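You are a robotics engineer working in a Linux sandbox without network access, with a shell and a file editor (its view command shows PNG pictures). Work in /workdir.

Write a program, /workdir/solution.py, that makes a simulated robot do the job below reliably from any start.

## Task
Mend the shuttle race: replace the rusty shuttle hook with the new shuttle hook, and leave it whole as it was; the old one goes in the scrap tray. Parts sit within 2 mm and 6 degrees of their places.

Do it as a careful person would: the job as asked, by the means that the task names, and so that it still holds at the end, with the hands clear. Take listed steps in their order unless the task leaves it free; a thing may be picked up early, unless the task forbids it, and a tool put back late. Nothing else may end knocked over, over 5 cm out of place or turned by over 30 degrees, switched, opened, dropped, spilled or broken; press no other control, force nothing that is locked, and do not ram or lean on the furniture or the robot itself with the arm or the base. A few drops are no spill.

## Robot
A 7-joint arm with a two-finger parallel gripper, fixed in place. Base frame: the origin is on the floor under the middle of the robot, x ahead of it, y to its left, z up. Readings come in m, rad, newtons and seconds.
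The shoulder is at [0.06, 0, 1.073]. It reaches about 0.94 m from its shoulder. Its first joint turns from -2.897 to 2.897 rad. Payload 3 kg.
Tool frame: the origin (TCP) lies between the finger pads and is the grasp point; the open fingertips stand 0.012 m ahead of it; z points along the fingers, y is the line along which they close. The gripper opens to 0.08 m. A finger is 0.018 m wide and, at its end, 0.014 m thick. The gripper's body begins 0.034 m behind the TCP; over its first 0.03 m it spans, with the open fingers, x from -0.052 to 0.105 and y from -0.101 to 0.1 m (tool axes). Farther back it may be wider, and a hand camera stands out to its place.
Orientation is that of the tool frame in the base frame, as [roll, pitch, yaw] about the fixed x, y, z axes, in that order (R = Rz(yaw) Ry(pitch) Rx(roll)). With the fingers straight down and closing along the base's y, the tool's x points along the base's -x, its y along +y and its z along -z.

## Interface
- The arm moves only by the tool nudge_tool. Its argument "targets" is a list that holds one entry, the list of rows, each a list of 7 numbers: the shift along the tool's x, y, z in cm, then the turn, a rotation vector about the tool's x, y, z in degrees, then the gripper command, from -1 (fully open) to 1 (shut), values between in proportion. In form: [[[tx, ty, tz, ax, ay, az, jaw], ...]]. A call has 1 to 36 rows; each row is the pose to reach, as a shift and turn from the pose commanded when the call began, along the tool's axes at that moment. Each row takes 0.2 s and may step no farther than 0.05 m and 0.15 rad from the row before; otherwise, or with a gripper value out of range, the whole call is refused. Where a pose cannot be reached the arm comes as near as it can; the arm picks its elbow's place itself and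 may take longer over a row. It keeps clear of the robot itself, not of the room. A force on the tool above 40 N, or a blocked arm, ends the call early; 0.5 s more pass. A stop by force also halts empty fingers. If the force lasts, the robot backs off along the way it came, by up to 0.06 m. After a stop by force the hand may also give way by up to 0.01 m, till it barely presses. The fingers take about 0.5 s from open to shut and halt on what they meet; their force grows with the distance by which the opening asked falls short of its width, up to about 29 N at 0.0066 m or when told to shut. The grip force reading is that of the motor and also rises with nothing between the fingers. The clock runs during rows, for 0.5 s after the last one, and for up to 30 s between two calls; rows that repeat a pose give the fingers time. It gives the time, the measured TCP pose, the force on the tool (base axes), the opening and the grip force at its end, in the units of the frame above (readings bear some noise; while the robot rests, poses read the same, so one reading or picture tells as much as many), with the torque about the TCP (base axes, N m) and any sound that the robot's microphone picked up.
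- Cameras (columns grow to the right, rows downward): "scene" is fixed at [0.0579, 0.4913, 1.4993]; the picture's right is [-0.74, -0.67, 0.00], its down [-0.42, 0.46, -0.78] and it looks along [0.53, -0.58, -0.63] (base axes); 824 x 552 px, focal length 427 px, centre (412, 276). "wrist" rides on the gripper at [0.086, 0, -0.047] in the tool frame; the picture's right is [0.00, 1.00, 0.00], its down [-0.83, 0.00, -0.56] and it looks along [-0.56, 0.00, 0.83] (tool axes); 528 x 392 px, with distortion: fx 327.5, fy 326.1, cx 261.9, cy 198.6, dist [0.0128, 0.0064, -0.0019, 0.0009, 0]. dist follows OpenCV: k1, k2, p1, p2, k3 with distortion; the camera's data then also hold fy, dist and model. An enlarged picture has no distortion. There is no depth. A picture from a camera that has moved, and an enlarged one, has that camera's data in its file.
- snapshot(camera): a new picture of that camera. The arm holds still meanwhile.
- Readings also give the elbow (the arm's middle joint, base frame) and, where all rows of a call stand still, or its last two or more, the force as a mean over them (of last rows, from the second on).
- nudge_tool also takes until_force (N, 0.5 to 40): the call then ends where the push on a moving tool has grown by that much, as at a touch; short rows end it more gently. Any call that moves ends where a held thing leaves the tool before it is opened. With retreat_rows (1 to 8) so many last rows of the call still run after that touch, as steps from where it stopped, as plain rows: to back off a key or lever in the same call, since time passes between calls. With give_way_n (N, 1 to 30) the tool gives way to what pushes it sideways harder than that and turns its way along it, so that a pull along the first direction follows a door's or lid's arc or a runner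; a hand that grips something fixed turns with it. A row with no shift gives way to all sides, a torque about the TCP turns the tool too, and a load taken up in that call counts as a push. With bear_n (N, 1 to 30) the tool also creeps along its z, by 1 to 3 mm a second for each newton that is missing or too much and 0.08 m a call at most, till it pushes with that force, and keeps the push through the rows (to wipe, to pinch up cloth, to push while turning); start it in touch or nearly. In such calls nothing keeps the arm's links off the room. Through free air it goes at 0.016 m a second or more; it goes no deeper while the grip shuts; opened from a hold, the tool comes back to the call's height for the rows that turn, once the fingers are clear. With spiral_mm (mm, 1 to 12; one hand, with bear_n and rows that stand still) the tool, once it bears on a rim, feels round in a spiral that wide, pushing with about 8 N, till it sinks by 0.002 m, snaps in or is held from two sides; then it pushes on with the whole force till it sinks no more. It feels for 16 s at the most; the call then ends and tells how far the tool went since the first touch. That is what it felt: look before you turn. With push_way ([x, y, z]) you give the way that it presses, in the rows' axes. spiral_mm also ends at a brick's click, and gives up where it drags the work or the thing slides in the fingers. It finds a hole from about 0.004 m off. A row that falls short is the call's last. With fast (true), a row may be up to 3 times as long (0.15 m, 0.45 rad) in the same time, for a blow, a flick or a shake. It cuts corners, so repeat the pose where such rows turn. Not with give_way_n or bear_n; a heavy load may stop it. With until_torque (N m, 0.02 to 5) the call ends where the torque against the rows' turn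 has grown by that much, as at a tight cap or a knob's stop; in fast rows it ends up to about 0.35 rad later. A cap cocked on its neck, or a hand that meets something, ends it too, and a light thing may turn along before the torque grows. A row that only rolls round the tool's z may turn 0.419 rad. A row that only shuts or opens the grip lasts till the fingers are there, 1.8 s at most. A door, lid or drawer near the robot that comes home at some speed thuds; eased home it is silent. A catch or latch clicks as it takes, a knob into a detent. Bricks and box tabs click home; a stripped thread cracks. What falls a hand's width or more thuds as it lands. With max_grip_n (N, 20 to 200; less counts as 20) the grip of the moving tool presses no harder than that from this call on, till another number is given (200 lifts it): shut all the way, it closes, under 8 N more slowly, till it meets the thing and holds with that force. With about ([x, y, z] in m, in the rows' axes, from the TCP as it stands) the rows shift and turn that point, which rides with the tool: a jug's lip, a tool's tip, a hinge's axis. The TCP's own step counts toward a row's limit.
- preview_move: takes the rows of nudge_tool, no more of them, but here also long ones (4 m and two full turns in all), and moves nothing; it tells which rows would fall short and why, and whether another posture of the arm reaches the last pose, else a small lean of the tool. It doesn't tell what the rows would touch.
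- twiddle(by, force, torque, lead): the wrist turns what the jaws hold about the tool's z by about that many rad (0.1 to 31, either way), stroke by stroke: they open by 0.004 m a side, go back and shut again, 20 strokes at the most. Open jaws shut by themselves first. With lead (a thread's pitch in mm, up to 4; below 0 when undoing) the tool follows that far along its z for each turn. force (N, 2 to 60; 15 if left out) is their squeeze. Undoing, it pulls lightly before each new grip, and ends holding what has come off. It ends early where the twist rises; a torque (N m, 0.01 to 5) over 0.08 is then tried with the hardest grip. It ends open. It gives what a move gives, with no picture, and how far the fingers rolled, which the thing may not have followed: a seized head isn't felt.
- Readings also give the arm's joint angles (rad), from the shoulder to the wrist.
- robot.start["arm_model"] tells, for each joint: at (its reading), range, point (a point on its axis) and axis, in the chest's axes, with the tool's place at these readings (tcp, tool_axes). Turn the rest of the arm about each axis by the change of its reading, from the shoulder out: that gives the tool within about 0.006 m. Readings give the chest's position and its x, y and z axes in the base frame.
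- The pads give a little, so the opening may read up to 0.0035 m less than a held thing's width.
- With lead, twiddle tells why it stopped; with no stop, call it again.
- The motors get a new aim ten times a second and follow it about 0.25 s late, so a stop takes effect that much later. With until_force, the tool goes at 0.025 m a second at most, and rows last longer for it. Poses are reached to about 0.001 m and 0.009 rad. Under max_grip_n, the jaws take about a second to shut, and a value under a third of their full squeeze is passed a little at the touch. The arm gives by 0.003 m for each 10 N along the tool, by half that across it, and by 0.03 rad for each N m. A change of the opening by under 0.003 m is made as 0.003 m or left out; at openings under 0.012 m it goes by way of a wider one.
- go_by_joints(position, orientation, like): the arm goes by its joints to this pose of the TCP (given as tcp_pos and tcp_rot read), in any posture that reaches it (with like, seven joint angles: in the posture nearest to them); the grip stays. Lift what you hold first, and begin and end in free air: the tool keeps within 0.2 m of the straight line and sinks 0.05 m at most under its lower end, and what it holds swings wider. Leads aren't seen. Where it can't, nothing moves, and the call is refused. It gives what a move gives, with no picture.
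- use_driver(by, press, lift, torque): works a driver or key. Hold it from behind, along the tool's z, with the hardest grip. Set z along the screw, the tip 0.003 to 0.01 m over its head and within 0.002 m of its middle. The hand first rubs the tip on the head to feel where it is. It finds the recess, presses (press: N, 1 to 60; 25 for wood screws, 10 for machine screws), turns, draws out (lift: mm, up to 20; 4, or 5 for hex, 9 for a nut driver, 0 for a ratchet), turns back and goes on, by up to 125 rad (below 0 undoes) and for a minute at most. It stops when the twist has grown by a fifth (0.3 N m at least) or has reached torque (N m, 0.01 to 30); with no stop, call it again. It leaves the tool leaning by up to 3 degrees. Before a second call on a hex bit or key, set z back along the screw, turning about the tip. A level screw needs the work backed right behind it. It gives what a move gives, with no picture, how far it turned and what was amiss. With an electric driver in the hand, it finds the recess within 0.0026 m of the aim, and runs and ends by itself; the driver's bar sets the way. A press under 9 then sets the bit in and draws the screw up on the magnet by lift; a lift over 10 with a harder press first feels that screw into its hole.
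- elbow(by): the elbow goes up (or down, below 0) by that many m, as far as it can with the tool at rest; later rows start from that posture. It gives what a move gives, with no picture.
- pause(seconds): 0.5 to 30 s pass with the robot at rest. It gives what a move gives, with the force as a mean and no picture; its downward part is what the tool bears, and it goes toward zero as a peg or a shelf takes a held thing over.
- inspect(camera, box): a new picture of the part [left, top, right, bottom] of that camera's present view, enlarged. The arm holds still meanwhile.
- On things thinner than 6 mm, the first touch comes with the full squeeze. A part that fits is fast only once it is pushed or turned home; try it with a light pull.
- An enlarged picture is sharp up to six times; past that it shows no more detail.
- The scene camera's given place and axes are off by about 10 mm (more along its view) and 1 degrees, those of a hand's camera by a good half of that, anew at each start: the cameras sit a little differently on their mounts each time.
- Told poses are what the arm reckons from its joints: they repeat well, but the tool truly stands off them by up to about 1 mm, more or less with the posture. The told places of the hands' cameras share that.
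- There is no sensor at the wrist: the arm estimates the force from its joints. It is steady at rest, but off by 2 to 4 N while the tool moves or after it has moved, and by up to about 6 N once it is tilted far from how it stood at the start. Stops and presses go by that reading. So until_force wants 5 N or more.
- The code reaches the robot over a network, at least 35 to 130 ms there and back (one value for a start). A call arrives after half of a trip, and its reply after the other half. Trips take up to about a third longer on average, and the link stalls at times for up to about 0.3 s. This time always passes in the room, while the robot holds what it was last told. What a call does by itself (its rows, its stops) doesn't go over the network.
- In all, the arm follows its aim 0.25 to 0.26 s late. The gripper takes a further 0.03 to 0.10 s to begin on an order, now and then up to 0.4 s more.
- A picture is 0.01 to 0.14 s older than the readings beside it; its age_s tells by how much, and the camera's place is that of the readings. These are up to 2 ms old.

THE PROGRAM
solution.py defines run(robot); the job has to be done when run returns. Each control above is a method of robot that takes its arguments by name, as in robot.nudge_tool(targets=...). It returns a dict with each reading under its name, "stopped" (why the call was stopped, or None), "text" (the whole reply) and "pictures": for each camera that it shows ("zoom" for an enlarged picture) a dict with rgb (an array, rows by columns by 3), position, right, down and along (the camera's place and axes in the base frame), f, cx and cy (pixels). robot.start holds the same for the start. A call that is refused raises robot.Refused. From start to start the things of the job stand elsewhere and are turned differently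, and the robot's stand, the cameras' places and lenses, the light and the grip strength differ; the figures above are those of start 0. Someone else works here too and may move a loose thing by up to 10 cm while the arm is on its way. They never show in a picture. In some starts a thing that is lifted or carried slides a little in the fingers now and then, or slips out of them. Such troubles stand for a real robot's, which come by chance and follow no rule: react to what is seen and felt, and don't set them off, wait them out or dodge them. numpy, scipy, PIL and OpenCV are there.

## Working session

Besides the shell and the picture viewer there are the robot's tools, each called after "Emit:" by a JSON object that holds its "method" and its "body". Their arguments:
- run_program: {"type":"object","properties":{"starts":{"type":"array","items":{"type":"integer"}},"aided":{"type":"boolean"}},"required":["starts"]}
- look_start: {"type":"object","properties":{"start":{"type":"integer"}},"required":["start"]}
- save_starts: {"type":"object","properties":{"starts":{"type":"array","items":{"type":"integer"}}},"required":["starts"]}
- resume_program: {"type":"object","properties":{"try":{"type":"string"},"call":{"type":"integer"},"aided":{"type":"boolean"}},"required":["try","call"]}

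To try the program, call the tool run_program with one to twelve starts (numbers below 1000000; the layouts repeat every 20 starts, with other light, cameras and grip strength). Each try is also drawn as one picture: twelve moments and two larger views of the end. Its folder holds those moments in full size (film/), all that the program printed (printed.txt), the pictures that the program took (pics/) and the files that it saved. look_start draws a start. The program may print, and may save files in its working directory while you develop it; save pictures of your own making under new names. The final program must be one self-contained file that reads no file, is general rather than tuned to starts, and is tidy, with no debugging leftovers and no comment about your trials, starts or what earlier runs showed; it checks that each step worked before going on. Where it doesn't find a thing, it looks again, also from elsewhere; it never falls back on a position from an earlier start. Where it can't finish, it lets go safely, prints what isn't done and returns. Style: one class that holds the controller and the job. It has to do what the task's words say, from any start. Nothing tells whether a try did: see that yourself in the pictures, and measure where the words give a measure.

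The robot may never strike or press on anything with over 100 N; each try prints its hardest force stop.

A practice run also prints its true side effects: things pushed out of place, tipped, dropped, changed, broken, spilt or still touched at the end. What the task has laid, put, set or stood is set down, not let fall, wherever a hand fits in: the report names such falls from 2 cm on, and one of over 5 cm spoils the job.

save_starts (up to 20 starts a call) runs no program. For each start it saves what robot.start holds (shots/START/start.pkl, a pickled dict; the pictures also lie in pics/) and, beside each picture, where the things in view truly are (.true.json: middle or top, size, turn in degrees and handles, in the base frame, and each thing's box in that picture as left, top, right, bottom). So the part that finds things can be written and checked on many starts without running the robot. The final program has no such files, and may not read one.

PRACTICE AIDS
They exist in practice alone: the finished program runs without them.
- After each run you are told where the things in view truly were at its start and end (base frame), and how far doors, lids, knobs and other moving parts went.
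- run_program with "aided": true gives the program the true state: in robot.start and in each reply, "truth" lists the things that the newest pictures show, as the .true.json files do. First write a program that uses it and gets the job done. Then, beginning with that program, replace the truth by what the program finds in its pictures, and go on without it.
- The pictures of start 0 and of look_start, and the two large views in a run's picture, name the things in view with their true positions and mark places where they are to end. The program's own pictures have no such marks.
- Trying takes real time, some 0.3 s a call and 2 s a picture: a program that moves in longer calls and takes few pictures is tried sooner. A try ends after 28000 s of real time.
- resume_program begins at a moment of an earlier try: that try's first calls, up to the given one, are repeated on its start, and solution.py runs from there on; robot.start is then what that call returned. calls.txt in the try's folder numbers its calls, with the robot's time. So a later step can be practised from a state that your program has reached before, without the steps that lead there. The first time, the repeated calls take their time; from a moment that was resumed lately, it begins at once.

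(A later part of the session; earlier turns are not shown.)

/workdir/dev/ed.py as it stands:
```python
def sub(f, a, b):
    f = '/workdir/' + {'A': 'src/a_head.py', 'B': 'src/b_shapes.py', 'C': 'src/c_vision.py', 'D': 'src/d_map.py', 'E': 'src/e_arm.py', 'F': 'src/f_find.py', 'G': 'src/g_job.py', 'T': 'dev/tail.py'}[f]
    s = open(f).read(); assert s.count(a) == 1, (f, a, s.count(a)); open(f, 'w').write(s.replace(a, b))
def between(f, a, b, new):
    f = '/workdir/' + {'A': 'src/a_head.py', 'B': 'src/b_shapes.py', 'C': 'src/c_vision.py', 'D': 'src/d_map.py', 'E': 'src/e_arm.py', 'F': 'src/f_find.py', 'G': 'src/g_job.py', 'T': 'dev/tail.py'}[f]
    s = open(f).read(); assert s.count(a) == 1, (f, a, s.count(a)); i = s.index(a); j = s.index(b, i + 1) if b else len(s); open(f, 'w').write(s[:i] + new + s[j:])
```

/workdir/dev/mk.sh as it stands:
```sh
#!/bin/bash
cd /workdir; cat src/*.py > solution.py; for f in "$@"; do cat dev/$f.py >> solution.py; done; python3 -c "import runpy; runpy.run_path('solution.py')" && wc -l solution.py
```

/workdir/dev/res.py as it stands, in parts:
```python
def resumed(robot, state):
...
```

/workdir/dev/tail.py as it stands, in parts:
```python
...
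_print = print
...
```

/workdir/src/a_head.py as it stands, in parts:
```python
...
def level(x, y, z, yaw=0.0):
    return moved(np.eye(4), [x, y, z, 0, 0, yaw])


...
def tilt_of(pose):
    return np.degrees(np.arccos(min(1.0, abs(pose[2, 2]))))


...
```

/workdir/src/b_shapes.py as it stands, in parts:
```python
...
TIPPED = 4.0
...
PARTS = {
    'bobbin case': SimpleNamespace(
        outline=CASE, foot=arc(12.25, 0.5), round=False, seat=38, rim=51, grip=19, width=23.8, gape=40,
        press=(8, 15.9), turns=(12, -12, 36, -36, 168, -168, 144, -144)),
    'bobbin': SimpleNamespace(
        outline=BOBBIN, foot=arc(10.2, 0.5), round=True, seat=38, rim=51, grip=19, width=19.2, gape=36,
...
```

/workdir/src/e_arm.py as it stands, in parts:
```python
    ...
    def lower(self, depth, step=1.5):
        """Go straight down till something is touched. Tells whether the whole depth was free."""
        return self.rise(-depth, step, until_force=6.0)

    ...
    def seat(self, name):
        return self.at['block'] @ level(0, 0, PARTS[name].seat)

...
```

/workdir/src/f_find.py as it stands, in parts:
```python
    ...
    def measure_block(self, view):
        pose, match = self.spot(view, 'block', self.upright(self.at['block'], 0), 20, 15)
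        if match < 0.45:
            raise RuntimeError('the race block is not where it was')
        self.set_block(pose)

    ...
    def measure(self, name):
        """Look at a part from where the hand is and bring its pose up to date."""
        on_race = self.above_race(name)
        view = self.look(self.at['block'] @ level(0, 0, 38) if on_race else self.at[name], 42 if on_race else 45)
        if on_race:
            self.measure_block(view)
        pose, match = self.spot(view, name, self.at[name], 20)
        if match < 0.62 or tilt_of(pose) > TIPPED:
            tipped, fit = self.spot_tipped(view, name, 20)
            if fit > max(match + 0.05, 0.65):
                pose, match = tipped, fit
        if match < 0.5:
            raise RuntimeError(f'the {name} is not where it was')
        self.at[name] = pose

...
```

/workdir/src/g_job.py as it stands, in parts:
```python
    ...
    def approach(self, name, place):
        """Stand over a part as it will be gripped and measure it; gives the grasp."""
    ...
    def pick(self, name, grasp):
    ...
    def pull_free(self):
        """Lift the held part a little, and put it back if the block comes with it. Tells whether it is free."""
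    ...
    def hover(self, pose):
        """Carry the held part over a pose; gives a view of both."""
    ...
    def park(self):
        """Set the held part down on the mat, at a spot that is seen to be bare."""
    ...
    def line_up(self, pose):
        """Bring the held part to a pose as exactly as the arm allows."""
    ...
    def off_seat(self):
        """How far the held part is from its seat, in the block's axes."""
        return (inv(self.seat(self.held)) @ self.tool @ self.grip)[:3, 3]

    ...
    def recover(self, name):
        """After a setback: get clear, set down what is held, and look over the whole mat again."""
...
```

```bash
cd /workdir && grep -E "DROP(PED|OK|FAIL)|PRINT|tipped|PICK|WIDE|stopped|Error" $(ls -d runs/*_start68 | tail -1)/log.txt | cut -c1-150
```

```text
  2 137.1 PICK bobbin [501.4 454.0 797.2 y-24.4 t0.0] turn 54 room 12.1 reach 94.2
 13 151.3 DROPPED bobbin bobbin 0 0 TRUE [502.0 454.0 777.0 y12.0 t0]
 20 165.6 DROPOK
 22 167.6 PICK bobbin case [661.1 382.9 796.8 y-13.0 t0.0] turn 36 room 11.8 reach 69.5
 33 182.4 DROPPED bobbin case bobbin case 0 0 TRUE [615.7 353.9 776.0 y-94.0 t179]
 40 199.0  tipped 40 bobbin case 20 [639.9 352.2 779.5 y97.2 t1.8] m 0.47 TRUE [615.7 353.9 776.0 y-94.0 t179]
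 40 199.0 PRINT Setback: the bobbin case is not where it was.
 47 222.5  tipped 47 bobbin case 20 [640.2 352.4 779.3 y90.3 t1.7] m 0.52 TRUE [615.7 353.9 776.0 y-94.0 t179]
 47 222.5 PRINT Setback: the bobbin case is not where it was.
 54 246.1  tipped 54 bobbin case 20 [639.8 352.6 779.7 y82.4 t1.9] m 0.49 TRUE [615.7 353.9 776.0 y-94.0 t179]
 54 246.1 PRINT Setback: the bobbin case is not where it was.
 61 269.5  tipped 61 bobbin case 20 [639.1 353.8 779.6 y77.3 t3.0] m 0.45 TRUE [615.7 353.9 776.0 y-94.0 t179]
 61 269.5 PRINT Setback: the bobbin case is not where it was.
 68 294.4  tipped 68 bobbin case 20 [646.7 346.1 781.9 y81.2 t20.5] m 0.41 TRUE [615.7 353.9 776.0 y-94.0 t179]
 68 294.4 PRINT Setback: the bobbin case is not where it was.
 75 321.5  tipped 75 bobbin case 20 [640.3 352.0 779.6 y88.0 t1.3] m 0.45 TRUE [615.7 353.9 776.0 y-94.0 t179]
 75 321.5 PRINT Setback: the bobbin case is not where it was.
 83 350.8  tipped 83 bobbin case 20 [640.4 352.3 779.5 y78.0 t1.3] m 0.45 TRUE [615.7 353.9 776.0 y-94.0 t179]
 83 350.8 PRINT Setback: the bobbin case is not where it was.
 92 381.2  tipped 92 bobbin case 20 [640.5 351.7 779.7 y89.9 t1.2] m 0.44 TRUE [615.7 353.9 776.0 y-94.0 t179]
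 92 381.2 PRINT Setback: the bobbin case is not where it was.
100 406.9  tipped 100 bobbin case 20 [639.6 352.5 779.0 y96.9 t1.5] m 0.48 TRUE [615.7 353.9 776.0 y-94.0 t179]
100 406.9 PRINT Setback: the bobbin case is not where it was.
107 428.2  tipped 107 bobbin case 20 [639.8 352.5 779.2 y90.7 t3.5] m 0.50 TRUE [615.7 353.9 776.0 y-94.0 t179]
107 428.2 PRINT Setback: the bobbin case is not where it was.
107 428.2 DROPFAIL the bobbin case is not where it was
109 437.3 PICK new hook [531.2 350.3 797.8 y-160.5 t0.0] turn 170 room 15.0 reach 96.9
120 452.6 DROPPED new hook new hook 0 0 TRUE [533.7 350.0 777.0 y119.0 t0]
127 464.8 DROPOK
129 467.4 PICK race ring [412.3 343.2 790.8 y-98.6 t0.0] turn -50 room 11.1 reach 151.2
141 491.5 DROPPED race ring block 0 -42 TRUE [667.0 378.0 776.0 y43.0 t163]
149 502.3  tipped 149 race ring 70 [671.7 381.4 777.0 y44.3 t17.6] m 0.63 TRUE [667.0 378.0 776.0 y43.0 t163]
152 507.2  tipped 152 race ring 70 [671.4 379.4 776.4 y47.7 t17.3] m 0.59 TRUE [667.0 378.0 776.0 y43.0 t163]
155 511.6  tipped 155 race ring 70 [661.7 375.2 785.2 y42.3 t6.4] m 0.56 TRUE [667.0 378.0 776.0 y43.0 t163]
157 517.9  tipped 157 race ring 20 [664.4 376.8 786.8 y42.1 t16.9] m 0.47 TRUE [667.0 378.0 776.0 y43.0 t163]
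157 517.9 PRINT Setback: the race ring is not where it was.
165 529.5  tipped 165 race ring 70 [674.7 381.5 775.1 y44.5 t17.3] m 0.63 TRUE [667.0 378.0 776.0 y43.0 t163]
168 535.2  tipped 168 race ring 70 [663.8 377.0 787.8 y44.3 t16.9] m 0.63 TRUE [667.0 378.0 776.0 y43.0 t163]
171 540.3  tipped 171 race ring 70 [670.0 377.6 780.6 y47.5 t17.7] m 0.63 TRUE [667.0 378.0 776.0 y43.0 t163]
174 545.8  tipped 174 race ring 70 [667.0 376.2 781.9 y40.6 t18.2] m 0.57 TRUE [667.0 378.0 776.0 y43.0 t163]
177 551.2  tipped 177 race ring 70 [671.3 381.6 777.2 y47.7 t17.6] m 0.62 TRUE [667.0 378.0 776.0 y43.0 t163]
180 556.1  tipped 180 race ring 70 [668.9 378.9 779.3 y44.4 t17.7] m 0.57 TRUE [667.0 378.0 776.0 y43.0 t163]
182 562.4  tipped 182 race ring 20 [665.5 378.4 784.1 y41.5 t15.9] m 0.47 TRUE [667.0 378.0 776.0 y43.0 t163]
182 562.4 PRINT Setback: the race ring is not where it was.
190 573.5  tipped 190 race ring 70 [666.8 378.6 780.9 y44.7 t16.3] m 0.59 TRUE [667.0 378.0 776.0 y43.0 t163]
192 579.7  tipped 192 race ring 20 [664.7 377.0 787.0 y41.0 t16.9] m 0.49 TRUE [667.0 378.0 776.0 y43.0 t163]
192 579.7 PRINT Setback: the race ring is not where it was.
200 592.6  tipped 200 race ring 70 [669.3 377.4 781.8 y44.1 t17.8] m 0.62 TRUE [667.0 378.0 776.0 y43.0 t163]
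203 598.2  tipped 203 race ring 70 [667.5 377.9 780.7 y41.5 t15.4] m 0.58 TRUE [667.0 378.0 776.0 y43.0 t163]
206 603.7  tipped 206 race ring 70 [670.5 381.0 778.0 y44.4 t17.8] m 0.62 TRUE [667.0 378.0 776.0 y43.0 t163]
209 608.5  tipped 209 race ring 70 [666.1 378.7 783.0 y41.5 t17.3] m 0.58 TRUE [667.0 378.0 776.0 y43.0 t163]
212 612.9  tipped 212 race ring 70 [668.9 380.2 779.8 y41.5 t16.5] m 0.61 TRUE [667.0 378.0 776.0 y43.0 t163]
215 617.6  tipped 215 race ring 70 [671.5 379.4 777.3 y44.4 t17.5] m 0.61 TRUE [667.0 378.0 776.0 y43.0 t163]
218 622.4  tipped 218 race ring 70 [667.1 378.6 781.0 y44.8 t16.4] m 0.57 TRUE [667.0 378.0 776.0 y43.0 t163]
218 622.4 PRINT Setback: the race ring was not found.
226 635.4  tipped 226 race ring 70 [668.5 377.5 782.1 y44.1 t17.9] m 0.61 TRUE [667.0 378.0 776.0 y43.0 t163]
229 640.9  tipped 229 race ring 70 [663.7 377.0 787.0 y47.4 t16.8] m 0.62 TRUE [667.0 378.0 776.0 y43.0 t163]
232 646.3  tipped 232 race ring 70 [668.0 380.2 780.8 y41.5 t16.9] m 0.60 TRUE [667.0 378.0 776.0 y43.0 t163]
235 651.4  tipped 235 race ring 70 [666.3 378.5 782.5 y41.5 t17.2] m 0.59 TRUE [667.0 378.0 776.0 y43.0 t163]
238 655.7  tipped 238 race ring 70 [661.7 375.4 785.0 y44.1 t6.4] m 0.56 TRUE [667.0 378.0 776.0 y43.0 t163]
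241 660.4  tipped 241 race ring 70 [667.9 379.1 781.6 y41.5 t16.8] m 0.63 TRUE [667.0 378.0 776.0 y43.0 t163]
244 665.3  tipped 244 race ring 70 [659.7 375.0 787.7 y43.1 t10.3] m 0.55 TRUE [667.0 378.0 776.0 y43.0 t163]
244 665.3 PRINT Setback: the race ring was not found.
252 678.4  tipped 252 race ring 70 [670.0 377.6 780.8 y47.5 t17.7] m 0.61 TRUE [667.0 378.0 776.0 y43.0 t163]
255 684.0  tipped 255 race ring 70 [667.3 376.3 781.2 y44.0 t18.2] m 0.59 TRUE [667.0 378.0 776.0 y43.0 t163]
258 689.4  tipped 258 race ring 70 [671.2 381.3 777.0 y44.4 t17.7] m 0.62 TRUE [667.0 378.0 776.0 y43.0 t163]
261 694.4  tipped 261 race ring 70 [663.1 376.3 783.1 y42.2 t7.8] m 0.53 TRUE [667.0 378.0 776.0 y43.0 t163]
264 698.9  tipped 264 race ring 70 [667.9 379.6 781.1 y41.5 t16.8] m 0.61 TRUE [667.0 378.0 776.0 y43.0 t163]
267 703.6  tipped 267 race ring 70 [674.0 380.2 775.0 y51.0 t17.2] m 0.63 TRUE [667.0 378.0 776.0 y43.0 t163]
270 708.7  tipped 270 race ring 70 [665.9 378.5 781.7 y44.7 t16.7] m 0.57 TRUE [667.0 378.0 776.0 y43.0 t163]
270 708.7 PRINT Setback: the race ring was not found.
277 725.5  tipped 277 race ring 20 [664.6 375.0 778.8 y40.5 t16.7] m 0.54 TRUE [667.0 378.0 776.0 y43.0 t163]
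277 725.5 PRINT Setback: the race ring is not where it was.
285 740.5  tipped 285 race ring 70 [672.3 381.7 776.1 y44.4 t17.5] m 0.63 TRUE [667.0 378.0 776.0 y43.0 t163]
288 745.3  tipped 288 race ring 70 [666.1 378.2 783.1 y41.6 t17.3] m 0.58 TRUE [667.0 378.0 776.0 y43.0 t163]
291 749.5  tipped 291 race ring 70 [662.0 374.9 785.6 y44.1 t6.7] m 0.57 TRUE [667.0 378.0 776.0 y43.0 t163]
294 753.5  tipped 294 race ring 70 [667.5 378.7 782.1 y41.5 t17.0] m 0.60 TRUE [667.0 378.0 776.0 y43.0 t163]
297 758.0  tipped 297 race ring 70 [658.1 374.6 790.9 y41.6 t10.9] m 0.54 TRUE [667.0 378.0 776.0 y43.0 t163]
299 763.9  tipped 299 race ring 20 [667.2 377.0 781.5 y41.1 t16.2] m 0.42 TRUE [667.0 378.0 776.0 y43.0 t163]
299 763.9 PRINT Setback: the race ring is not where it was.
306 780.0  tipped 306 race ring 20 [659.3 378.9 782.5 y61.0 t56.5] m 0.48 TRUE [667.0 378.0 776.0 y43.0 t163]
306 780.0 PRINT Setback: the race ring is not where it was.
314 794.6  tipped 314 race ring 70 [672.8 382.2 775.6 y47.7 t17.4] m 0.64 TRUE [667.0 378.0 776.0 y43.0 t163]
317 799.3  tipped 317 race ring 70 [667.2 378.9 782.1 y41.6 t17.0] m 0.58 TRUE [667.0 378.0 776.0 y43.0 t163]
320 803.3  tipped 320 race ring 70 [663.2 375.7 784.1 y41.3 t6.4] m 0.55 TRUE [667.0 378.0 776.0 y43.0 t163]
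323 807.6  tipped 323 race ring 70 [673.2 380.0 775.7 y51.0 t17.2] m 0.62 TRUE [667.0 378.0 776.0 y43.0 t163]
326 812.4  tipped 326 race ring 70 [658.6 374.6 790.3 y41.6 t10.7] m 0.55 TRUE [667.0 378.0 776.0 y43.0 t163]
329 817.3  tipped 329 race ring 70 [668.5 379.4 781.4 y41.5 t16.9] m 0.60 TRUE [667.0 378.0 776.0 y43.0 t163]
332 822.9  tipped 332 race ring 70 [663.3 376.0 783.6 y41.6 t8.8] m 0.57 TRUE [667.0 378.0 776.0 y43.0 t163]
332 822.9 PRINT Setback: the race ring was not found.
332 822.9 DROPFAIL the race ring was not found
334 828.0 PICK new hook [531.3 349.8 797.3 y-140.6 t0.0] turn -170 room 15.0 reach 116.8
344 842.8 PRINT real the arm fell short of its goal
347 845.9 DROPPED new hook block 0 0 TRUE [555.3 404.6 775.0 y129.0 t60]
353 856.7 PRINT Setback: the arm fell short of its goal.
361 866.2  tipped 361 new hook 70 [554.2 403.8 799.2 y125.3 t15.8] m 0.71 TRUE [555.3 404.6 775.0 y129.0 t60]
363 881.7  tipped 363 new hook 20 [556.8 405.9 795.2 y128.3 t13.4] m 0.72 TRUE [555.3 404.6 775.0 y129.0 t60]
363 881.7 PICK new hook [553.1 403.1 814.7 y-141.7 t1.7] turn 180 room 2.5 reach 113.0
368 893.7 PRINT Setback: the fingers missed the new hook.
376 906.7  tipped 376 new hook 20 [501.8 276.8 782.5 y-82.5 t31.2] m 0.00 TRUE [556.2 403.8 776.0 y131.0 t59]
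376 906.7 PRINT Setback: the new hook is not where it was.
384 923.0  tipped 384 new hook 70 [460.6 264.8 783.3 y40.2 t0.3] m 0.00 TRUE [556.2 403.8 776.0 y131.0 t59]
387 936.8  tipped 387 new hook 70 [558.7 255.0 818.1 y75.9 t40.6] m 0.40 TRUE [556.2 403.8 776.0 y131.0 t59]
390 950.4  tipped 390 new hook 70 [461.9 263.7 784.1 y38.9 t0.4] m 0.00 TRUE [556.2 403.8 776.0 y131.0 t59]
393 963.2  tipped 393 new hook 70 [462.1 264.5 780.8 y40.2 t2.3] m 0.00 TRUE [556.2 403.8 776.0 y131.0 t59]
395 979.3  tipped 395 new hook 20 [679.4 385.5 784.7 y-70.6 t34.2] m 0.37 TRUE [556.2 403.8 776.0 y131.0 t59]
395 979.3 PRINT Setback: the new hook is not where it was.
402 996.8  tipped 402 new hook 20 [556.4 405.4 794.9 y124.7 t20.1] m 0.69 TRUE [556.2 403.8 776.0 y131.0 t59]
405 1005.0  tipped 405 new hook 20 [555.9 405.8 795.0 y141.0 t15.9] m 0.63 TRUE [556.2 403.8 776.0 y131.0 t59]
406 1012.2 PICK new hook [555.7 401.7 811.0 y-152.6 t15.8] turn 158 room -0.1 reach 103.5
409 1019.3    nudge 4 [ 2.84 -2.32 15.47 -0.06 -0.21 -0.14  0.55] feel -> [555.9 402.1 813.8] F [1.3, 0.9, 1.0] w 17.0 stopped in row 4: the force on 
409 1019.3 PRINT Setback: the fingers met something over the new hook.
418 1031.9  tipped 418 new hook 70 [552.1 401.9 800.2 y137.3 t16.3] m 0.66 TRUE [554.0 402.9 775.0 y134.0 t55]
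420 1045.8  tipped 420 new hook 20 [553.8 405.1 794.7 y150.7 t32.9] m 0.56 TRUE [554.0 402.9 775.0 y134.0 t55]
420 1045.8 PRINT Setback: the new hook is not where it was.
427 1065.5  tipped 427 new hook 20 [602.7 453.9 822.0 y31.8 t2.3] m 0.45 TRUE [554.0 402.9 775.0 y134.0 t55]
427 1065.5 PRINT Setback: the new hook is not where it was.
434 1085.3  tipped 434 new hook 20 [554.4 405.1 794.6 y141.9 t22.0] m 0.65 TRUE [554.0 402.9 775.0 y134.0 t55]
437 1094.4  tipped 437 new hook 20 [554.6 404.4 794.7 y129.0 t10.8] m 0.65 TRUE [554.0 402.9 775.0 y134.0 t55]
438 1101.8 PICK new hook [551.2 405.6 813.1 y-117.7 t12.2] turn -159 room 2.4 reach 136.3
443 1111.4 PRINT Setback: the fingers missed the new hook.
451 1124.5  tipped 451 new hook 20 [555.1 401.4 791.1 y136.9 t39.5] m 0.84 TRUE [553.9 398.1 776.0 y137.0 t40]
453 1132.2  tipped 453 new hook 20 [554.6 399.6 791.9 y133.9 t36.3] m 0.88 TRUE [553.9 398.1 776.0 y137.0 t40]
453 1132.2 PICK new hook [546.0 389.9 807.7 y-133.2 t10.1] turn 180 room 11.3 reach 122.3
471 1167.2 DROPOK
473 1168.4 PICK new hook [523.4 374.8 797.6 y-167.0 t0.0] turn -120 room 15.0 reach 88.1
483 1182.5 DROPPED new hook block -45 -10 TRUE [548.6 402.7 777.0 y38.0 t46]
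490 1194.3  tipped 490 new hook 20 [551.3 405.9 792.6 y34.6 t25.5] m 0.69 TRUE [548.6 402.7 777.0 y38.0 t46]
493 1202.6  tipped 493 new hook 20 [551.1 405.9 793.8 y38.3 t45.5] m 0.91 TRUE [548.6 402.7 777.0 y38.0 t46]
495 1210.4 PICK new hook [539.1 395.6 809.4 y-140.5 t1.3] turn -89 room 15.0 reach 113.9
509 1230.3    nudge 3 [-3.07  0.07  3.05  0.    0.    0.    1.  ] feel -> [493.7 351.1 801.8] F [-0.3, -0.7, 0.8] w 3.1 stopped in row 3: the force on
513 1235.8 DROPOK
515 1237.1 PICK new hook [491.9 350.1 797.6 y-138.2 t0.0] turn -90 room 15.0 reach 116.7
525 1252.1 DROPPED new hook block -20 0 TRUE [580.8 441.8 818.0 y41.0 t0]
532 1275.7  tipped 532 new hook 20 [580.3 440.5 819.6 y41.5 t0.1] m 0.78 TRUE [580.8 441.8 818.0 y41.0 t0]
536 1286.8 PICK new hook [579.9 440.6 838.8 y-77.2 t0.1] turn -30 room 7.6 reach 125.0
553 1307.4 DROPOK
555 1308.7 PICK new hook [508.7 399.0 797.5 y-78.6 t0.0] turn -30 room 10.4 reach 144.3
565 1322.8 DROPPED new hook block -58 0 TRUE [526.8 417.2 766.0 y-177.0 t153]
572 1336.2  tipped 572 new hook 20 [585.8 454.8 826.6 y39.4 t4.8] m 0.40 TRUE [526.8 417.2 766.0 y-177.0 t153]
572 1336.2 PRINT Setback: the new hook is not where it was.
580 1351.3  tipped 580 new hook 70 [524.1 409.4 792.2 y55.9 t31.8] m 0.61 TRUE [526.8 417.2 766.0 y-177.0 t153]
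583 1365.1  tipped 583 new hook 70 [658.4 384.4 806.2 y-33.3 t39.4] m 0.49 TRUE [526.8 417.2 766.0 y-177.0 t153]
585 1380.1  tipped 585 new hook 20 [501.4 277.8 782.6 y-147.3 t30.6] m 0.00 TRUE [526.8 417.2 766.0 y-177.0 t153]
585 1380.1 PRINT Setback: the new hook is not where it was.
593 1396.5  tipped 593 new hook 70 [460.5 264.7 784.0 y40.3 t0.3] m 0.00 TRUE [526.8 417.2 766.0 y-177.0 t153]
595 1411.5  tipped 595 new hook 20 [598.9 448.1 806.7 y152.2 t31.9] m 0.39 TRUE [526.8 417.2 766.0 y-177.0 t153]
595 1411.5 PRINT Setback: the new hook is not where it was.
603 1427.5  tipped 603 new hook 70 [525.8 410.6 788.5 y50.5 t30.6] m 0.68 TRUE [526.8 417.2 766.0 y-177.0 t153]
607 1445.1  tipped 607 new hook 20 [526.0 411.4 787.3 y54.1 t30.7] m 0.55 TRUE [526.8 417.2 766.0 y-177.0 t153]
611 1456.2  tipped 611 new hook 20 [526.2 410.7 788.9 y51.9 t31.0] m 0.57 TRUE [526.8 417.2 766.0 y-177.0 t153]
612 1462.3 PICK new hook [523.9 421.0 804.3 y-105.7 t18.6] turn -38 room 0.3 reach 147.6
617 1469.4 PRINT Setback: the fingers missed the new hook.
628 1483.7  tipped 628 new hook 70 [524.9 409.7 792.2 y48.5 t31.1] m 0.62 TRUE [526.8 417.2 766.0 y-177.0 t153]
631 1496.5  tipped 631 new hook 70 [527.7 412.6 784.2 y1.4 t30.0] m 0.70 TRUE [526.8 417.2 766.0 y-177.0 t153]
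633 1511.4  tipped 633 new hook 20 [593.9 448.9 820.3 y-120.6 t12.3] m 0.35 TRUE [526.8 417.2 766.0 y-177.0 t153]
633 1511.4 PRINT Setback: the new hook is not where it was.
640 1531.6  tipped 640 new hook 20 [601.1 452.2 822.2 y31.2 t2.5] m 0.46 TRUE [526.8 417.2 766.0 y-177.0 t153]
640 1531.6 PRINT Setback: the new hook is not where it was.
648 1551.1  tipped 648 new hook 70 [526.8 411.5 786.2 y107.0 t29.1] m 0.55 TRUE [526.8 417.2 766.0 y-177.0 t153]
651 1565.6  tipped 651 new hook 70 [525.5 410.2 789.5 y48.7 t31.0] m 0.68 TRUE [526.8 417.2 766.0 y-177.0 t153]
655 1588.2  tipped 655 new hook 20 [526.0 411.6 786.9 y19.6 t30.5] m 0.59 TRUE [526.8 417.2 766.0 y-177.0 t153]
655 1588.2 PICK new hook [523.2 421.1 805.8 y-103.1 t19.0] turn -65 room 1.3 reach 150.3
658 1599.8    nudge 5 [-3.14  5.14 15.43 -0.28  0.15 -0.17  0.55] feel -> [523.2 421.7 809.5] F [0.2, -0.7, 1.0] w 17.7 stopped in row 5: the force on
658 1599.8 PRINT Setback: the fingers met something over the new hook.
669 1614.5  tipped 669 new hook 70 [521.6 405.1 795.5 y40.1 t38.1] m 0.57 TRUE [526.8 417.2 766.0 y-177.0 t153]
671 1630.7  tipped 671 new hook 20 [584.9 455.3 826.2 y34.0 t3.8] m 0.43 TRUE [526.8 417.2 766.0 y-177.0 t153]
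671 1630.7 PRINT Setback: the new hook is not where it was.
678 1648.7  tipped 678 new hook 20 [587.3 453.7 824.3 y39.5 t19.4] m 0.39 TRUE [526.8 417.2 766.0 y-177.0 t153]
678 1648.7 PRINT Setback: the new hook is not where it was.
686 1664.8  tipped 686 new hook 70 [661.4 381.0 802.0 y-47.2 t29.2] m 0.53 TRUE [526.8 417.2 766.0 y-177.0 t153]
689 1677.9  tipped 689 new hook 70 [525.2 409.9 790.2 y48.2 t31.0] m 0.69 TRUE [526.8 417.2 766.0 y-177.0 t153]
693 1698.1  tipped 693 new hook 20 [526.7 413.0 782.5 y11.9 t29.2] m 0.51 TRUE [526.8 417.2 766.0 y-177.0 t153]
697 1706.6  tipped 697 new hook 20 [526.3 410.5 789.2 y51.8 t31.1] m 0.55 TRUE [526.8 417.2 766.0 y-177.0 t153]
697 1706.6 PICK new hook [523.4 420.6 806.0 y-89.5 t17.1] turn -19 room -0.4 reach 142.6
700 1717.5    nudge 4 [-3.52  2.14 15.01 -0.02  0.07  0.13  0.55] feel -> [523.5 421.1 812.8] F [1.1, -0.4, 1.2] w 17.4 stopped in row 4: the force on
700 1717.5 PRINT Setback: the fingers met something over the new hook.
700 1717.5 DROPFAIL the fingers met something over the new hook
705 1723.7 PICK bobbin [501.7 454.2 797.3 y-24.4 t0.0] turn 54 room 10.2 reach 94.2
716 1738.7 DROPPED bobbin block -45 -20 TRUE [574.0 409.0 801.0 y12.0 t0]
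725 1753.9 PICK bobbin [572.8 408.9 821.4 y-96.3 t0.0] turn -18 room 7.2 reach 150.0
741 1773.9 DROPOK
743 1774.9 PICK bobbin [589.0 311.3 797.4 y-67.3 t0.0] turn -18 room 15.0 reach 121.8
753 1793.6 DROPPED bobbin block -3 0 TRUE [592.0 453.0 813.0 y41.0 t0]
760 1806.0 PICK bobbin [590.6 451.5 834.8 y-103.3 t0.0] turn -54 room 7.6 reach 110.0
772 1822.3    nudge 4 [ 0.03 -0.01  4.64  0.    0.    0.    1.  ] feel -> [597.4 319.8 797.8] F [0.5, -0.5, 0.4] w 18.6 stopped in row 4: the force on
776 1826.6 DROPOK
778 1827.6 PICK bobbin [596.4 320.0 797.2 y-102.4 t0.0] turn -54 room 15.0 reach 157.2
788 1841.8 DROPPED bobbin block -56 0 TRUE [525.0 433.0 777.0 y-169.0 t153]
795 1853.0  tipped 795 bobbin 20 [523.7 429.6 782.6 y37.3 t26.7] m 0.89 TRUE [525.0 433.0 777.0 y-169.0 t153]
797 1856.5  tipped 797 bobbin 20 [524.6 429.4 783.0 y33.3 t26.9] m 0.91 TRUE [525.0 433.0 777.0 y-169.0 t153]
797 1856.5 PICK bobbin [522.5 438.7 801.9 y-69.4 t5.1] turn -17 room -4.1 reach 133.1
800 1860.7    nudge 4 [ 1.2  -1.17 15.8   0.11  0.21  0.15  0.1 ] feel -> [523.1 439.9 816.7] F [-0.2, -0.8, 0.4] w 35.7 stopped in row 2: the force o
800 1860.7 PRINT Setback: the fingers met something over the bobbin.
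810 1874.9  tipped 810 bobbin 20 [523.5 430.2 782.8 y36.1 t26.7] m 0.88 TRUE [525.0 433.0 777.0 y-169.0 t153]
812 1878.7  tipped 812 bobbin 20 [524.7 429.4 782.9 y32.2 t26.8] m 0.88 TRUE [525.0 433.0 777.0 y-169.0 t153]
812 1878.7 PICK bobbin [522.5 438.7 801.8 y-70.5 t4.6] turn -17 room -4.0 reach 134.6
815 1883.2    nudge 4 [ 1.13 -1.5  15.77 -0.09  0.08  0.18  0.1 ] feel -> [523.2 438.7 816.4] F [-0.2, 0.1, 2.0] w 35.7 stopped in row 2: the force on
815 1883.2 PRINT Setback: the fingers met something over the bobbin.
825 1897.6  tipped 825 bobbin 20 [523.7 429.9 783.3 y35.7 t26.9] m 0.87 TRUE [525.0 433.0 777.0 y-169.0 t153]
830 1903.0  tipped 830 bobbin 20 [523.7 429.7 782.8 y27.5 t26.8] m 0.81 TRUE [525.0 433.0 777.0 y-169.0 t153]
833 1907.6 PICK bobbin [521.5 439.0 801.6 y-70.8 t4.6] turn -17 room -4.7 reach 135.1
836 1911.5    nudge 5 [ 0.98 -0.99 16.71 -0.05 -0.27 -0.02  0.1 ] feel -> [522.4 439.4 816.1] F [1.0, -0.1, 1.9] w 36.0 stopped in row 3: the force on
836 1911.5 PRINT Setback: the fingers met something over the bobbin.
847 1926.6  tipped 847 bobbin 70 [522.4 428.8 784.3 y36.9 t25.1] m 0.82 TRUE [525.0 433.0 777.0 y-169.0 t153]
851 1935.7  tipped 851 bobbin 20 [523.7 429.4 783.3 y34.7 t26.9] m 0.83 TRUE [525.0 433.0 777.0 y-169.0 t153]
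851 1935.7 PICK bobbin [521.5 438.9 801.8 y-101.0 t13.8] turn -48 room -2.9 reach 148.7
854 1940.4    nudge 4 [ 2.01  3.97 15.05 -0.02  0.04 -0.27  0.1 ] feel -> [523.3 439.6 810.3] F [1.4, 0.6, 1.1] w 35.7 stopped in row 4: the force on 
854 1940.4 PRINT Setback: the fingers met something over the bobbin.
866 1958.5  tipped 866 bobbin 20 [524.4 431.2 782.5 y34.5 t26.1] m 0.82 TRUE [525.0 433.0 777.0 y-169.0 t153]
871 1967.0  tipped 871 bobbin 20 [524.8 429.5 783.4 y30.8 t26.9] m 0.88 TRUE [525.0 433.0 777.0 y-169.0 t153]
872 1968.8 PICK bobbin [522.6 438.8 802.1 y-71.9 t4.1] turn -16 room -3.7 reach 136.4
875 1972.5    nudge 4 [ 1.22 -0.75 15.41 -0.21  0.14 -0.22  0.1 ] feel -> [523.6 439.6 815.9] F [0.8, 0.1, 1.5] w 36.0 stopped in row 3: the force on 
875 1972.5 PRINT Setback: the fingers met something over the bobbin.
885 1986.6  tipped 885 bobbin 20 [523.8 429.7 782.9 y41.7 t26.7] m 0.90 TRUE [525.0 433.0 777.0 y-169.0 t153]
887 1991.1  tipped 887 bobbin 20 [525.1 431.7 783.6 y40.4 t28.0] m 0.75 TRUE [525.0 433.0 777.0 y-169.0 t153]
887 1991.1 PICK bobbin [521.5 441.0 802.1 y114.9 t3.9] turn 164 room -4.1 reach 5.2
890 1995.4    nudge 5 [-0.13  0.94 16.36 -0.13 -0.01 -0.    0.1 ] feel -> [522.4 441.3 816.4] F [1.4, -1.2, 1.8] w 35.7 stopped in row 3: the force on
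890 1995.4 PRINT Setback: the fingers met something over the bobbin.
900 2011.8  tipped 900 bobbin 20 [524.0 431.0 782.5 y46.3 t26.4] m 0.81 TRUE [525.0 433.0 777.0 y-169.0 t153]
902 2014.1  tipped 902 bobbin 20 [525.5 431.1 783.0 y44.4 t27.3] m 0.85 TRUE [525.0 433.0 777.0 y-169.0 t153]
904 2020.9 PICK bobbin [522.3 440.0 801.2 y-94.2 t13.8] turn -51 room -3.9 reach 151.3
907 2024.8    nudge 4 [-2.34  2.36 15.17  0.04 -0.12  0.22  0.1 ] feel -> [523.6 441.  813. ] F [1.1, -0.4, 1.5] w 36.3 stopped in row 3: the force on
907 2024.8 PRINT Setback: the fingers met something over the bobbin.
918 2040.3  tipped 918 bobbin 70 [521.8 428.5 785.3 y45.4 t25.5] m 0.83 TRUE [525.0 433.0 777.0 y-169.0 t153]
922 2048.0  tipped 922 bobbin 20 [525.1 431.4 782.8 y41.1 t26.3] m 0.86 TRUE [525.0 433.0 777.0 y-169.0 t153]
922 2048.0 PICK bobbin [521.5 440.3 801.7 y118.1 t5.2] turn 163 room -3.2 reach 8.6
925 2052.2    nudge 5 [-0.6   0.64 16.53  0.22  0.11 -0.15  0.1 ] feel -> [522.3 440.4 816.9] F [1.0, 0.7, 0.5] w 35.7 stopped in row 2: the force on 
925 2052.2 PRINT Setback: the fingers met something over the bobbin.
933 2066.5  tipped 933 bobbin 20 [630.6 357.0 797.2 y44.7 t0.4] m 0.52 
933 2066.5 PRINT Setback: the bobbin is not where it was.
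941 2075.9  tipped 941 bobbin 70 [606.2 342.1 820.2 y46.0 t6.2] m 0.70 
943 2081.4  tipped 943 bobbin 20 [525.1 429.7 783.1 y36.0 t26.9] m 0.86 TRUE [525.0 433.0 777.0 y-169.0 t153]
947 2087.1  tipped 947 bobbin 20 [523.5 429.6 783.0 y27.7 t26.8] m 0.82 TRUE [525.0 433.0 777.0 y-169.0 t153]
950 2091.9 PICK bobbin [521.3 438.9 801.9 y-70.5 t4.5] turn -17 room -4.4 reach 134.8
953 2095.9    nudge 5 [ 1.24 -1.6  16.22 -0.21 -0.03  0.05  0.1 ] feel -> [522.  439.3 816. ] F [1.4, 0.2, 1.2] w 36.0 stopped in row 3: the force on 
953 2095.9 PRINT Setback: the fingers met something over the bobbin.
953 2095.9 DROPFAIL the fingers met something over the bobbin
```

```bash
cd /workdir && for r in runs/03[2349]_*; do s=$(grep -h "Setback" $r/printed.txt | sort | uniq -c | tr -s ' ' | tr '\n' ';' | sed 's/Setback: the//g'); [ -n "$s" ] && echo "${r#runs/} $s"; done; grep -h WIDE runs/03[2349]_*/log.txt | cut -c1-140 | head -20
```

```text
032_start0  1  new hook does not stay put.; 1  views of the race do not agree.;
032_start15  1  new hook is not where it was.;
032_start4  1  fingers missed the bobbin.;
032_start8  1  fingers missed the bobbin case.;
033_start32  1  fingers missed the race ring.;
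034_start40  1  fingers missed the race ring.;
034_start41  1  race block is not where it was.;
034_start42  1  fingers missed the bobbin.; 1  race ring slipped out of the fingers.;
034_start43  1  fingers missed the bobbin.;
034_start45  3  race block is not where it was.;
034_start47  1  fingers missed the bobbin.;
034_start48  1  fingers met something over the race ring.; 1  race ring slipped out of the fingers.;
034_start55  1  fingers missed the race ring.;
039_start45  1  new hook is not where it was.;
039_start60  1  new hook is not where it was.; 9  new hook lies out of reach.;
039_start68  10  race block is not where it was.;
039_start81  1  race ring slipped out of the fingers.; 9  race ring was not found.;
 88 112.0  hold 88 WIDE 0.44 rusty hook grip [ 0.27 -0.04 19.09] change [-0.18 -0.02  0.12] [-0.    0.33  0.21] m 0.46 [681.7 -8.7 839.2 y-1
176 234.2  hold 176 WIDE 0.49 bobbin case grip [-1.61  0.07 19.28] change [-1.65  0.01  0.24] [ 0.04 -2.06  0.34] m 0.59 [843.3 -100.1 839.8
 89 108.5  hold 89 WIDE 0.54 rusty hook grip [ 0.27  0.01 19.3 ] change [-0.22 -0.04  0.18] [0.   0.19 0.24] m 0.55 [68.7 565.1 840.3 y98.9 
 93 115.5  hold 93 WIDE 0.55 rusty hook grip [-0.36 -0.01 18.59] change [-0.01  0.44  0.79] [-0.    0.03  1.87] m 0.57 [110.9 630.4 839.2 y1
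186 249.8  hold 186 WIDE 0.47 bobbin case grip [-2.07  0.05 18.74] change [-1.57  0.09  0.24] [-0.02 -1.89 -0.15] m 0.68 [163.7 786.8 839.4 
 97 121.2  hold 97 WIDE 0.51 rusty hook grip [-0.54 -0.11 18.9 ] change [ 0.02 -0.07 -0.01] [-0.    0.27  0.47] m 0.52 [462.1 264.7 840.4 y4
126 154.7  hold 126 WIDE 0.50 new hook grip [ 0.06 -0.1  19.54] change [-0.06  0.08  0.  ] [-0.   -0.09 -0.66] m 0.56 [593.3 454.5 820.5 y42
128 155.8  hold 128 WIDE 0.48 new hook grip [-0.19 -0.2  20.87] change [-0.25 -0.1   1.33] [ 0.01 -3.64  0.38] m 0.59 [594.3 453.9 819.7 y41
 93 114.5  hold 93 WIDE 0.53 rusty hook grip [ 0.07 -0.14 19.11] change [-0.15 -0.09  0.07] [0.   0.3  0.59] m 0.53 [120.1 609.7 840.1 y116.
 90 110.8  hold 90 WIDE 0.52 rusty hook grip [-0.32 -0.07 18.67] change [-0.09  0.01 -0.11] [-0.    0.21  0.84] m 0.52 [42.9 602.8 839.3 y65
 90 102.9  hold 90 WIDE 0.53 rusty hook grip [-0.5   0.05 19.2 ] change [-0.15  0.04  0.06] [-0.    0.37  0.15] m 0.56 [115.5 609.8 838.7 y8
 90 102.4  hold 90 WIDE 0.51 rusty hook grip [-0.37  0.01 18.83] change [-0.21  0.07  0.09] [-0.    0.3   0.45] m 0.54 [11.4 582.1 839.2 y42
 91 110.2  hold 91 WIDE 0.53 rusty hook grip [-0.14  0.03 21.3 ] change [-0.21 -0.12  0.79] [-0.    0.27  4.7 ] m 0.56 [448.3 481.7 838.3 y3
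113 137.6  hold 113 WIDE 0.48 rusty hook grip [-0.65 -0.02 18.28] change [-0.2   0.03 -0.03] [-0.    0.26  0.53] m 0.50 [59.6 580.1 838.0 y5
110 136.1  hold 110 WIDE 0.38 new hook grip [-0.91  0.01 22.67] change [1.2  0.05 4.65] [ 0.14 11.13 -2.29] m 0.49 [3.9 603.8 835.8 y86.6 t1
127 157.0  hold 127 WIDE 0.55 new hook grip [-0.74 -0.19 19.42] change [-0.04 -0.05  0.01] [ 0.   -0.16  1.2 ] m 0.55 [24.4 700.0 821.1 y98.
 90 107.5  hold 90 WIDE 0.48 rusty hook grip [-0.34  0.11 19.51] change [-0.15 -0.06 -0.04] [-0.    0.23  0.49] m 0.51 [176.7 650.1 839.8 y7
 94 145.7  hold 94 WIDE 0.54 rusty hook grip [-0.09  0.02 19.2 ] change [ 0.03 -0.06  0.05] [-0.   -0.09 -0.3 ] m 0.54 [463.4 264.0 838.4 y4
 95 119.2  hold 95 WIDE 0.52 rusty hook grip [-0.33  0.07 19.2 ] change [-0.23  0.05  0.15] [-0.    0.38  0.36] m 0.55 [160.2 527.6 839.4 y6
 90 107.0  hold 90 WIDE 0.47 rusty hook grip [-0.39 -0.13 21.2 ] change [ 0.18 -0.12  1.77] [ 0.   -0.42 -0.27] m 0.51 [60.7 578.7 836.7 y59
```

```bash
cd /workdir/dev && python3 - <<'E'
from ed import *
sub('F',"        if match < 0.5:\n            raise RuntimeError(f'the {name} is not where it was')","        if match < (0.65 if tilt_of(pose) > TIPPED else 0.5):\n            raise RuntimeError(f'the {name} is not where it was')")
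E
cd ..; grep BRING runs/039_start18/log.txt runs/039_start45/log.txt | grep "new hook"; cat > dev/win.py <<'E'


def window(robot, state, name, offs):
    s = resumed(robot, state); part = PARTS[name]; out = []
    for k, (dx, dy) in enumerate(offs):
        try:
            if not s.held:
                s.pick(name, s.approach(name, 'race'))
            s.measure_block(s.hover(s.seat(name)))
            s.line_up(s.at['block'] @ level(dx, dy, part.rim + 3)); a = s.off_seat()
            s.lower(s.off_seat()[2] + 1); b = s.off_seat(); ok = b[2] < 2.5
            out.append('(%.1f,%.1f)->(%.1f,%.1f,%.1f)%s' % (*a[:2], *b, 'ok' if ok else 'MISS'))
            s.pull_free()
            if not ok: s.park()
        except RuntimeError as e:
            out.append(str(e)); s.recover(name)
    _print('\n'.join(out))
E
cat > dev/e1.py <<'E'
def run(robot):
    window(robot, '039_start18/STATE', 'new hook', [(0,y) for y in (-.4,-.8,-1.2,-1.6,0,.4,.8)]+[(x,-.4) for x in (-.4,.4,-.8,.8,-1.2,1.2)]+[(x,y) for x in (-.5,.5) for y in (0.1,-1)])
E
ls runs/039_start18/state*
```

```text
runs/039_start18/log.txt:103 128.1 BRING new hook race
runs/039_start45/log.txt:103 134.8 BRING new hook race
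runs/039_start18/state103.pkl
runs/039_start18/state140.pkl
runs/039_start18/state164.pkl
runs/039_start18/state183.pkl
runs/039_start18/state207.pkl
runs/039_start18/state46.pkl
runs/039_start18/state64.pkl
runs/039_start18/state83.pkl
```

```bash
cd /workdir; sed -i 's/STATE/state103.pkl/' dev/e1.py; dev/mk.sh tail res win e1
```

```text
1280 solution.py
```

Emit:
{"method": "resume_program", "body": {"try": "039_start18", "call": 103}}

```text
start 18: the program ran to its end; ended at 505 s after 315 calls; force stops 0; side effects: none; picture: runs/044_start18/film.png
truly, at the start (base frame, m): race block middle [0.216, 0.69, 0.804], turned 61.0 degrees; new shuttle hook middle [0.276, 0.562, 0.784], turned 93.0 degrees; race ring middle [0.216, 0.69, 0.816], turned 61.0 degrees; bobbin case middle [0.205, 0.696, 0.823], turned 61.0 degrees; rusty shuttle hook middle [0.212, 0.692, 0.82], turned 61.0 degrees; race scrap top [0.16, 0.533, 0.781], turned 90.0 degrees; lid middle [-0.12, 0.515, 0.844], turned -90.0 degrees; small jar middle [-0.12, 0.515, 0.811], turned -90.0 degrees; thread spool middle [-0.004, 0.518, 0.809], turned -9.0 degrees; thread spool middle [-0.004, 0.566, 0.809], turned -171.0 degrees; button middle [-0.13, 0.588, 0.777], turned -40.0 degrees; button middle [-0.094, 0.587, 0.777], turned -87.0 degrees; thread spool middle [0.044, 0.566, 0.809], turned -88.0 degrees; thread spool middle [-0.004, 0.614, 0.809], turned -127.0 degrees; button middle [-0.132, 0.625, 0.777], turned -67.0 degrees; button middle [-0.092, 0.621, 0.777], turned -76.0 degrees
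truly, at the end (base frame, m): race block middle [0.216, 0.69, 0.804], turned 61.0 degrees; new shuttle hook middle [0.231, 0.579, 0.784], turned 62.0 degrees; green bobbin middle [0.298, 0.689, 0.783], turned 61.0 degrees; race ring middle [0.283, 0.625, 0.782], turned 16.0 degrees; bobbin case middle [0.142, 0.751, 0.785], turned 91.0 degrees; rusty shuttle hook middle [0.155, 0.532, 0.788], turned 61.0 degrees; race scrap top [0.16, 0.533, 0.781], turned 90.0 degrees; scrap tray middle [0.16, 0.533, 0.787], turned 90.0 degrees; thread spool middle [0.044, 0.566, 0.809], turned -88.0 degrees; thread spool middle [0.044, 0.614, 0.809], turned -136.0 degrees; thread spool middle [0.044, 0.662, 0.809], turned 18.0 degrees; spool rack middle [0.02, 0.59, 0.798], turned -90.0 degrees; thread spool middle [-0.004, 0.614, 0.809], turned -127.0 degrees; thread spool middle [-0.004, 0.662, 0.809], turned 135.0 degrees; tailor's chalk middle [0.031, 0.78, 0.778], turned -70.0 degrees; button middle [-0.094, 0.587, 0.777], turned -87.0 degrees
(-0.3,-0.2)->(-0.1,-0.2,4.4)MISS
(0.1,-0.6)->(0.3,-0.6,-0.1)ok
(-0.1,-1.1)->(-0.1,-1.4,0.0)ok
(0.3,-1.8)->(0.4,-1.8,0.0)ok
(-0.0,0.4)->(-0.2,-0.3,4.0)MISS
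(-0.2,0.2)->(0.2,-0.2,0.1)ok
(0.3,0.4)->(0.4,0.5,4.6)MISS
(-0.4,-0.5)->(-0.0,-0.3,-0.1)ok
(0.0,-0.4)->(0.1,-0.7,4.1)MISS
(-0.7,-0.4)->(-0.2,-0.8,4.2)MISS
(0.9,-0.2)->(1.1,-0.1,5.0)MISS
(-1.3,-0.4)->(-0.4,-0.4,4.5)MISS
(1.3,-0.4)->(1.5,-0.8,4.3)MISS
(-0.8,0.7)->(-0.6,0.9,4.7)MISS
(-0.2,-1.0)->(0.3,-0.9,0.3)ok
(0.7,-0.3)->(0.4,-0.7,4.5)MISS
(0.3,-1.2)->(0.3,-1.0,4.5)MISS
```

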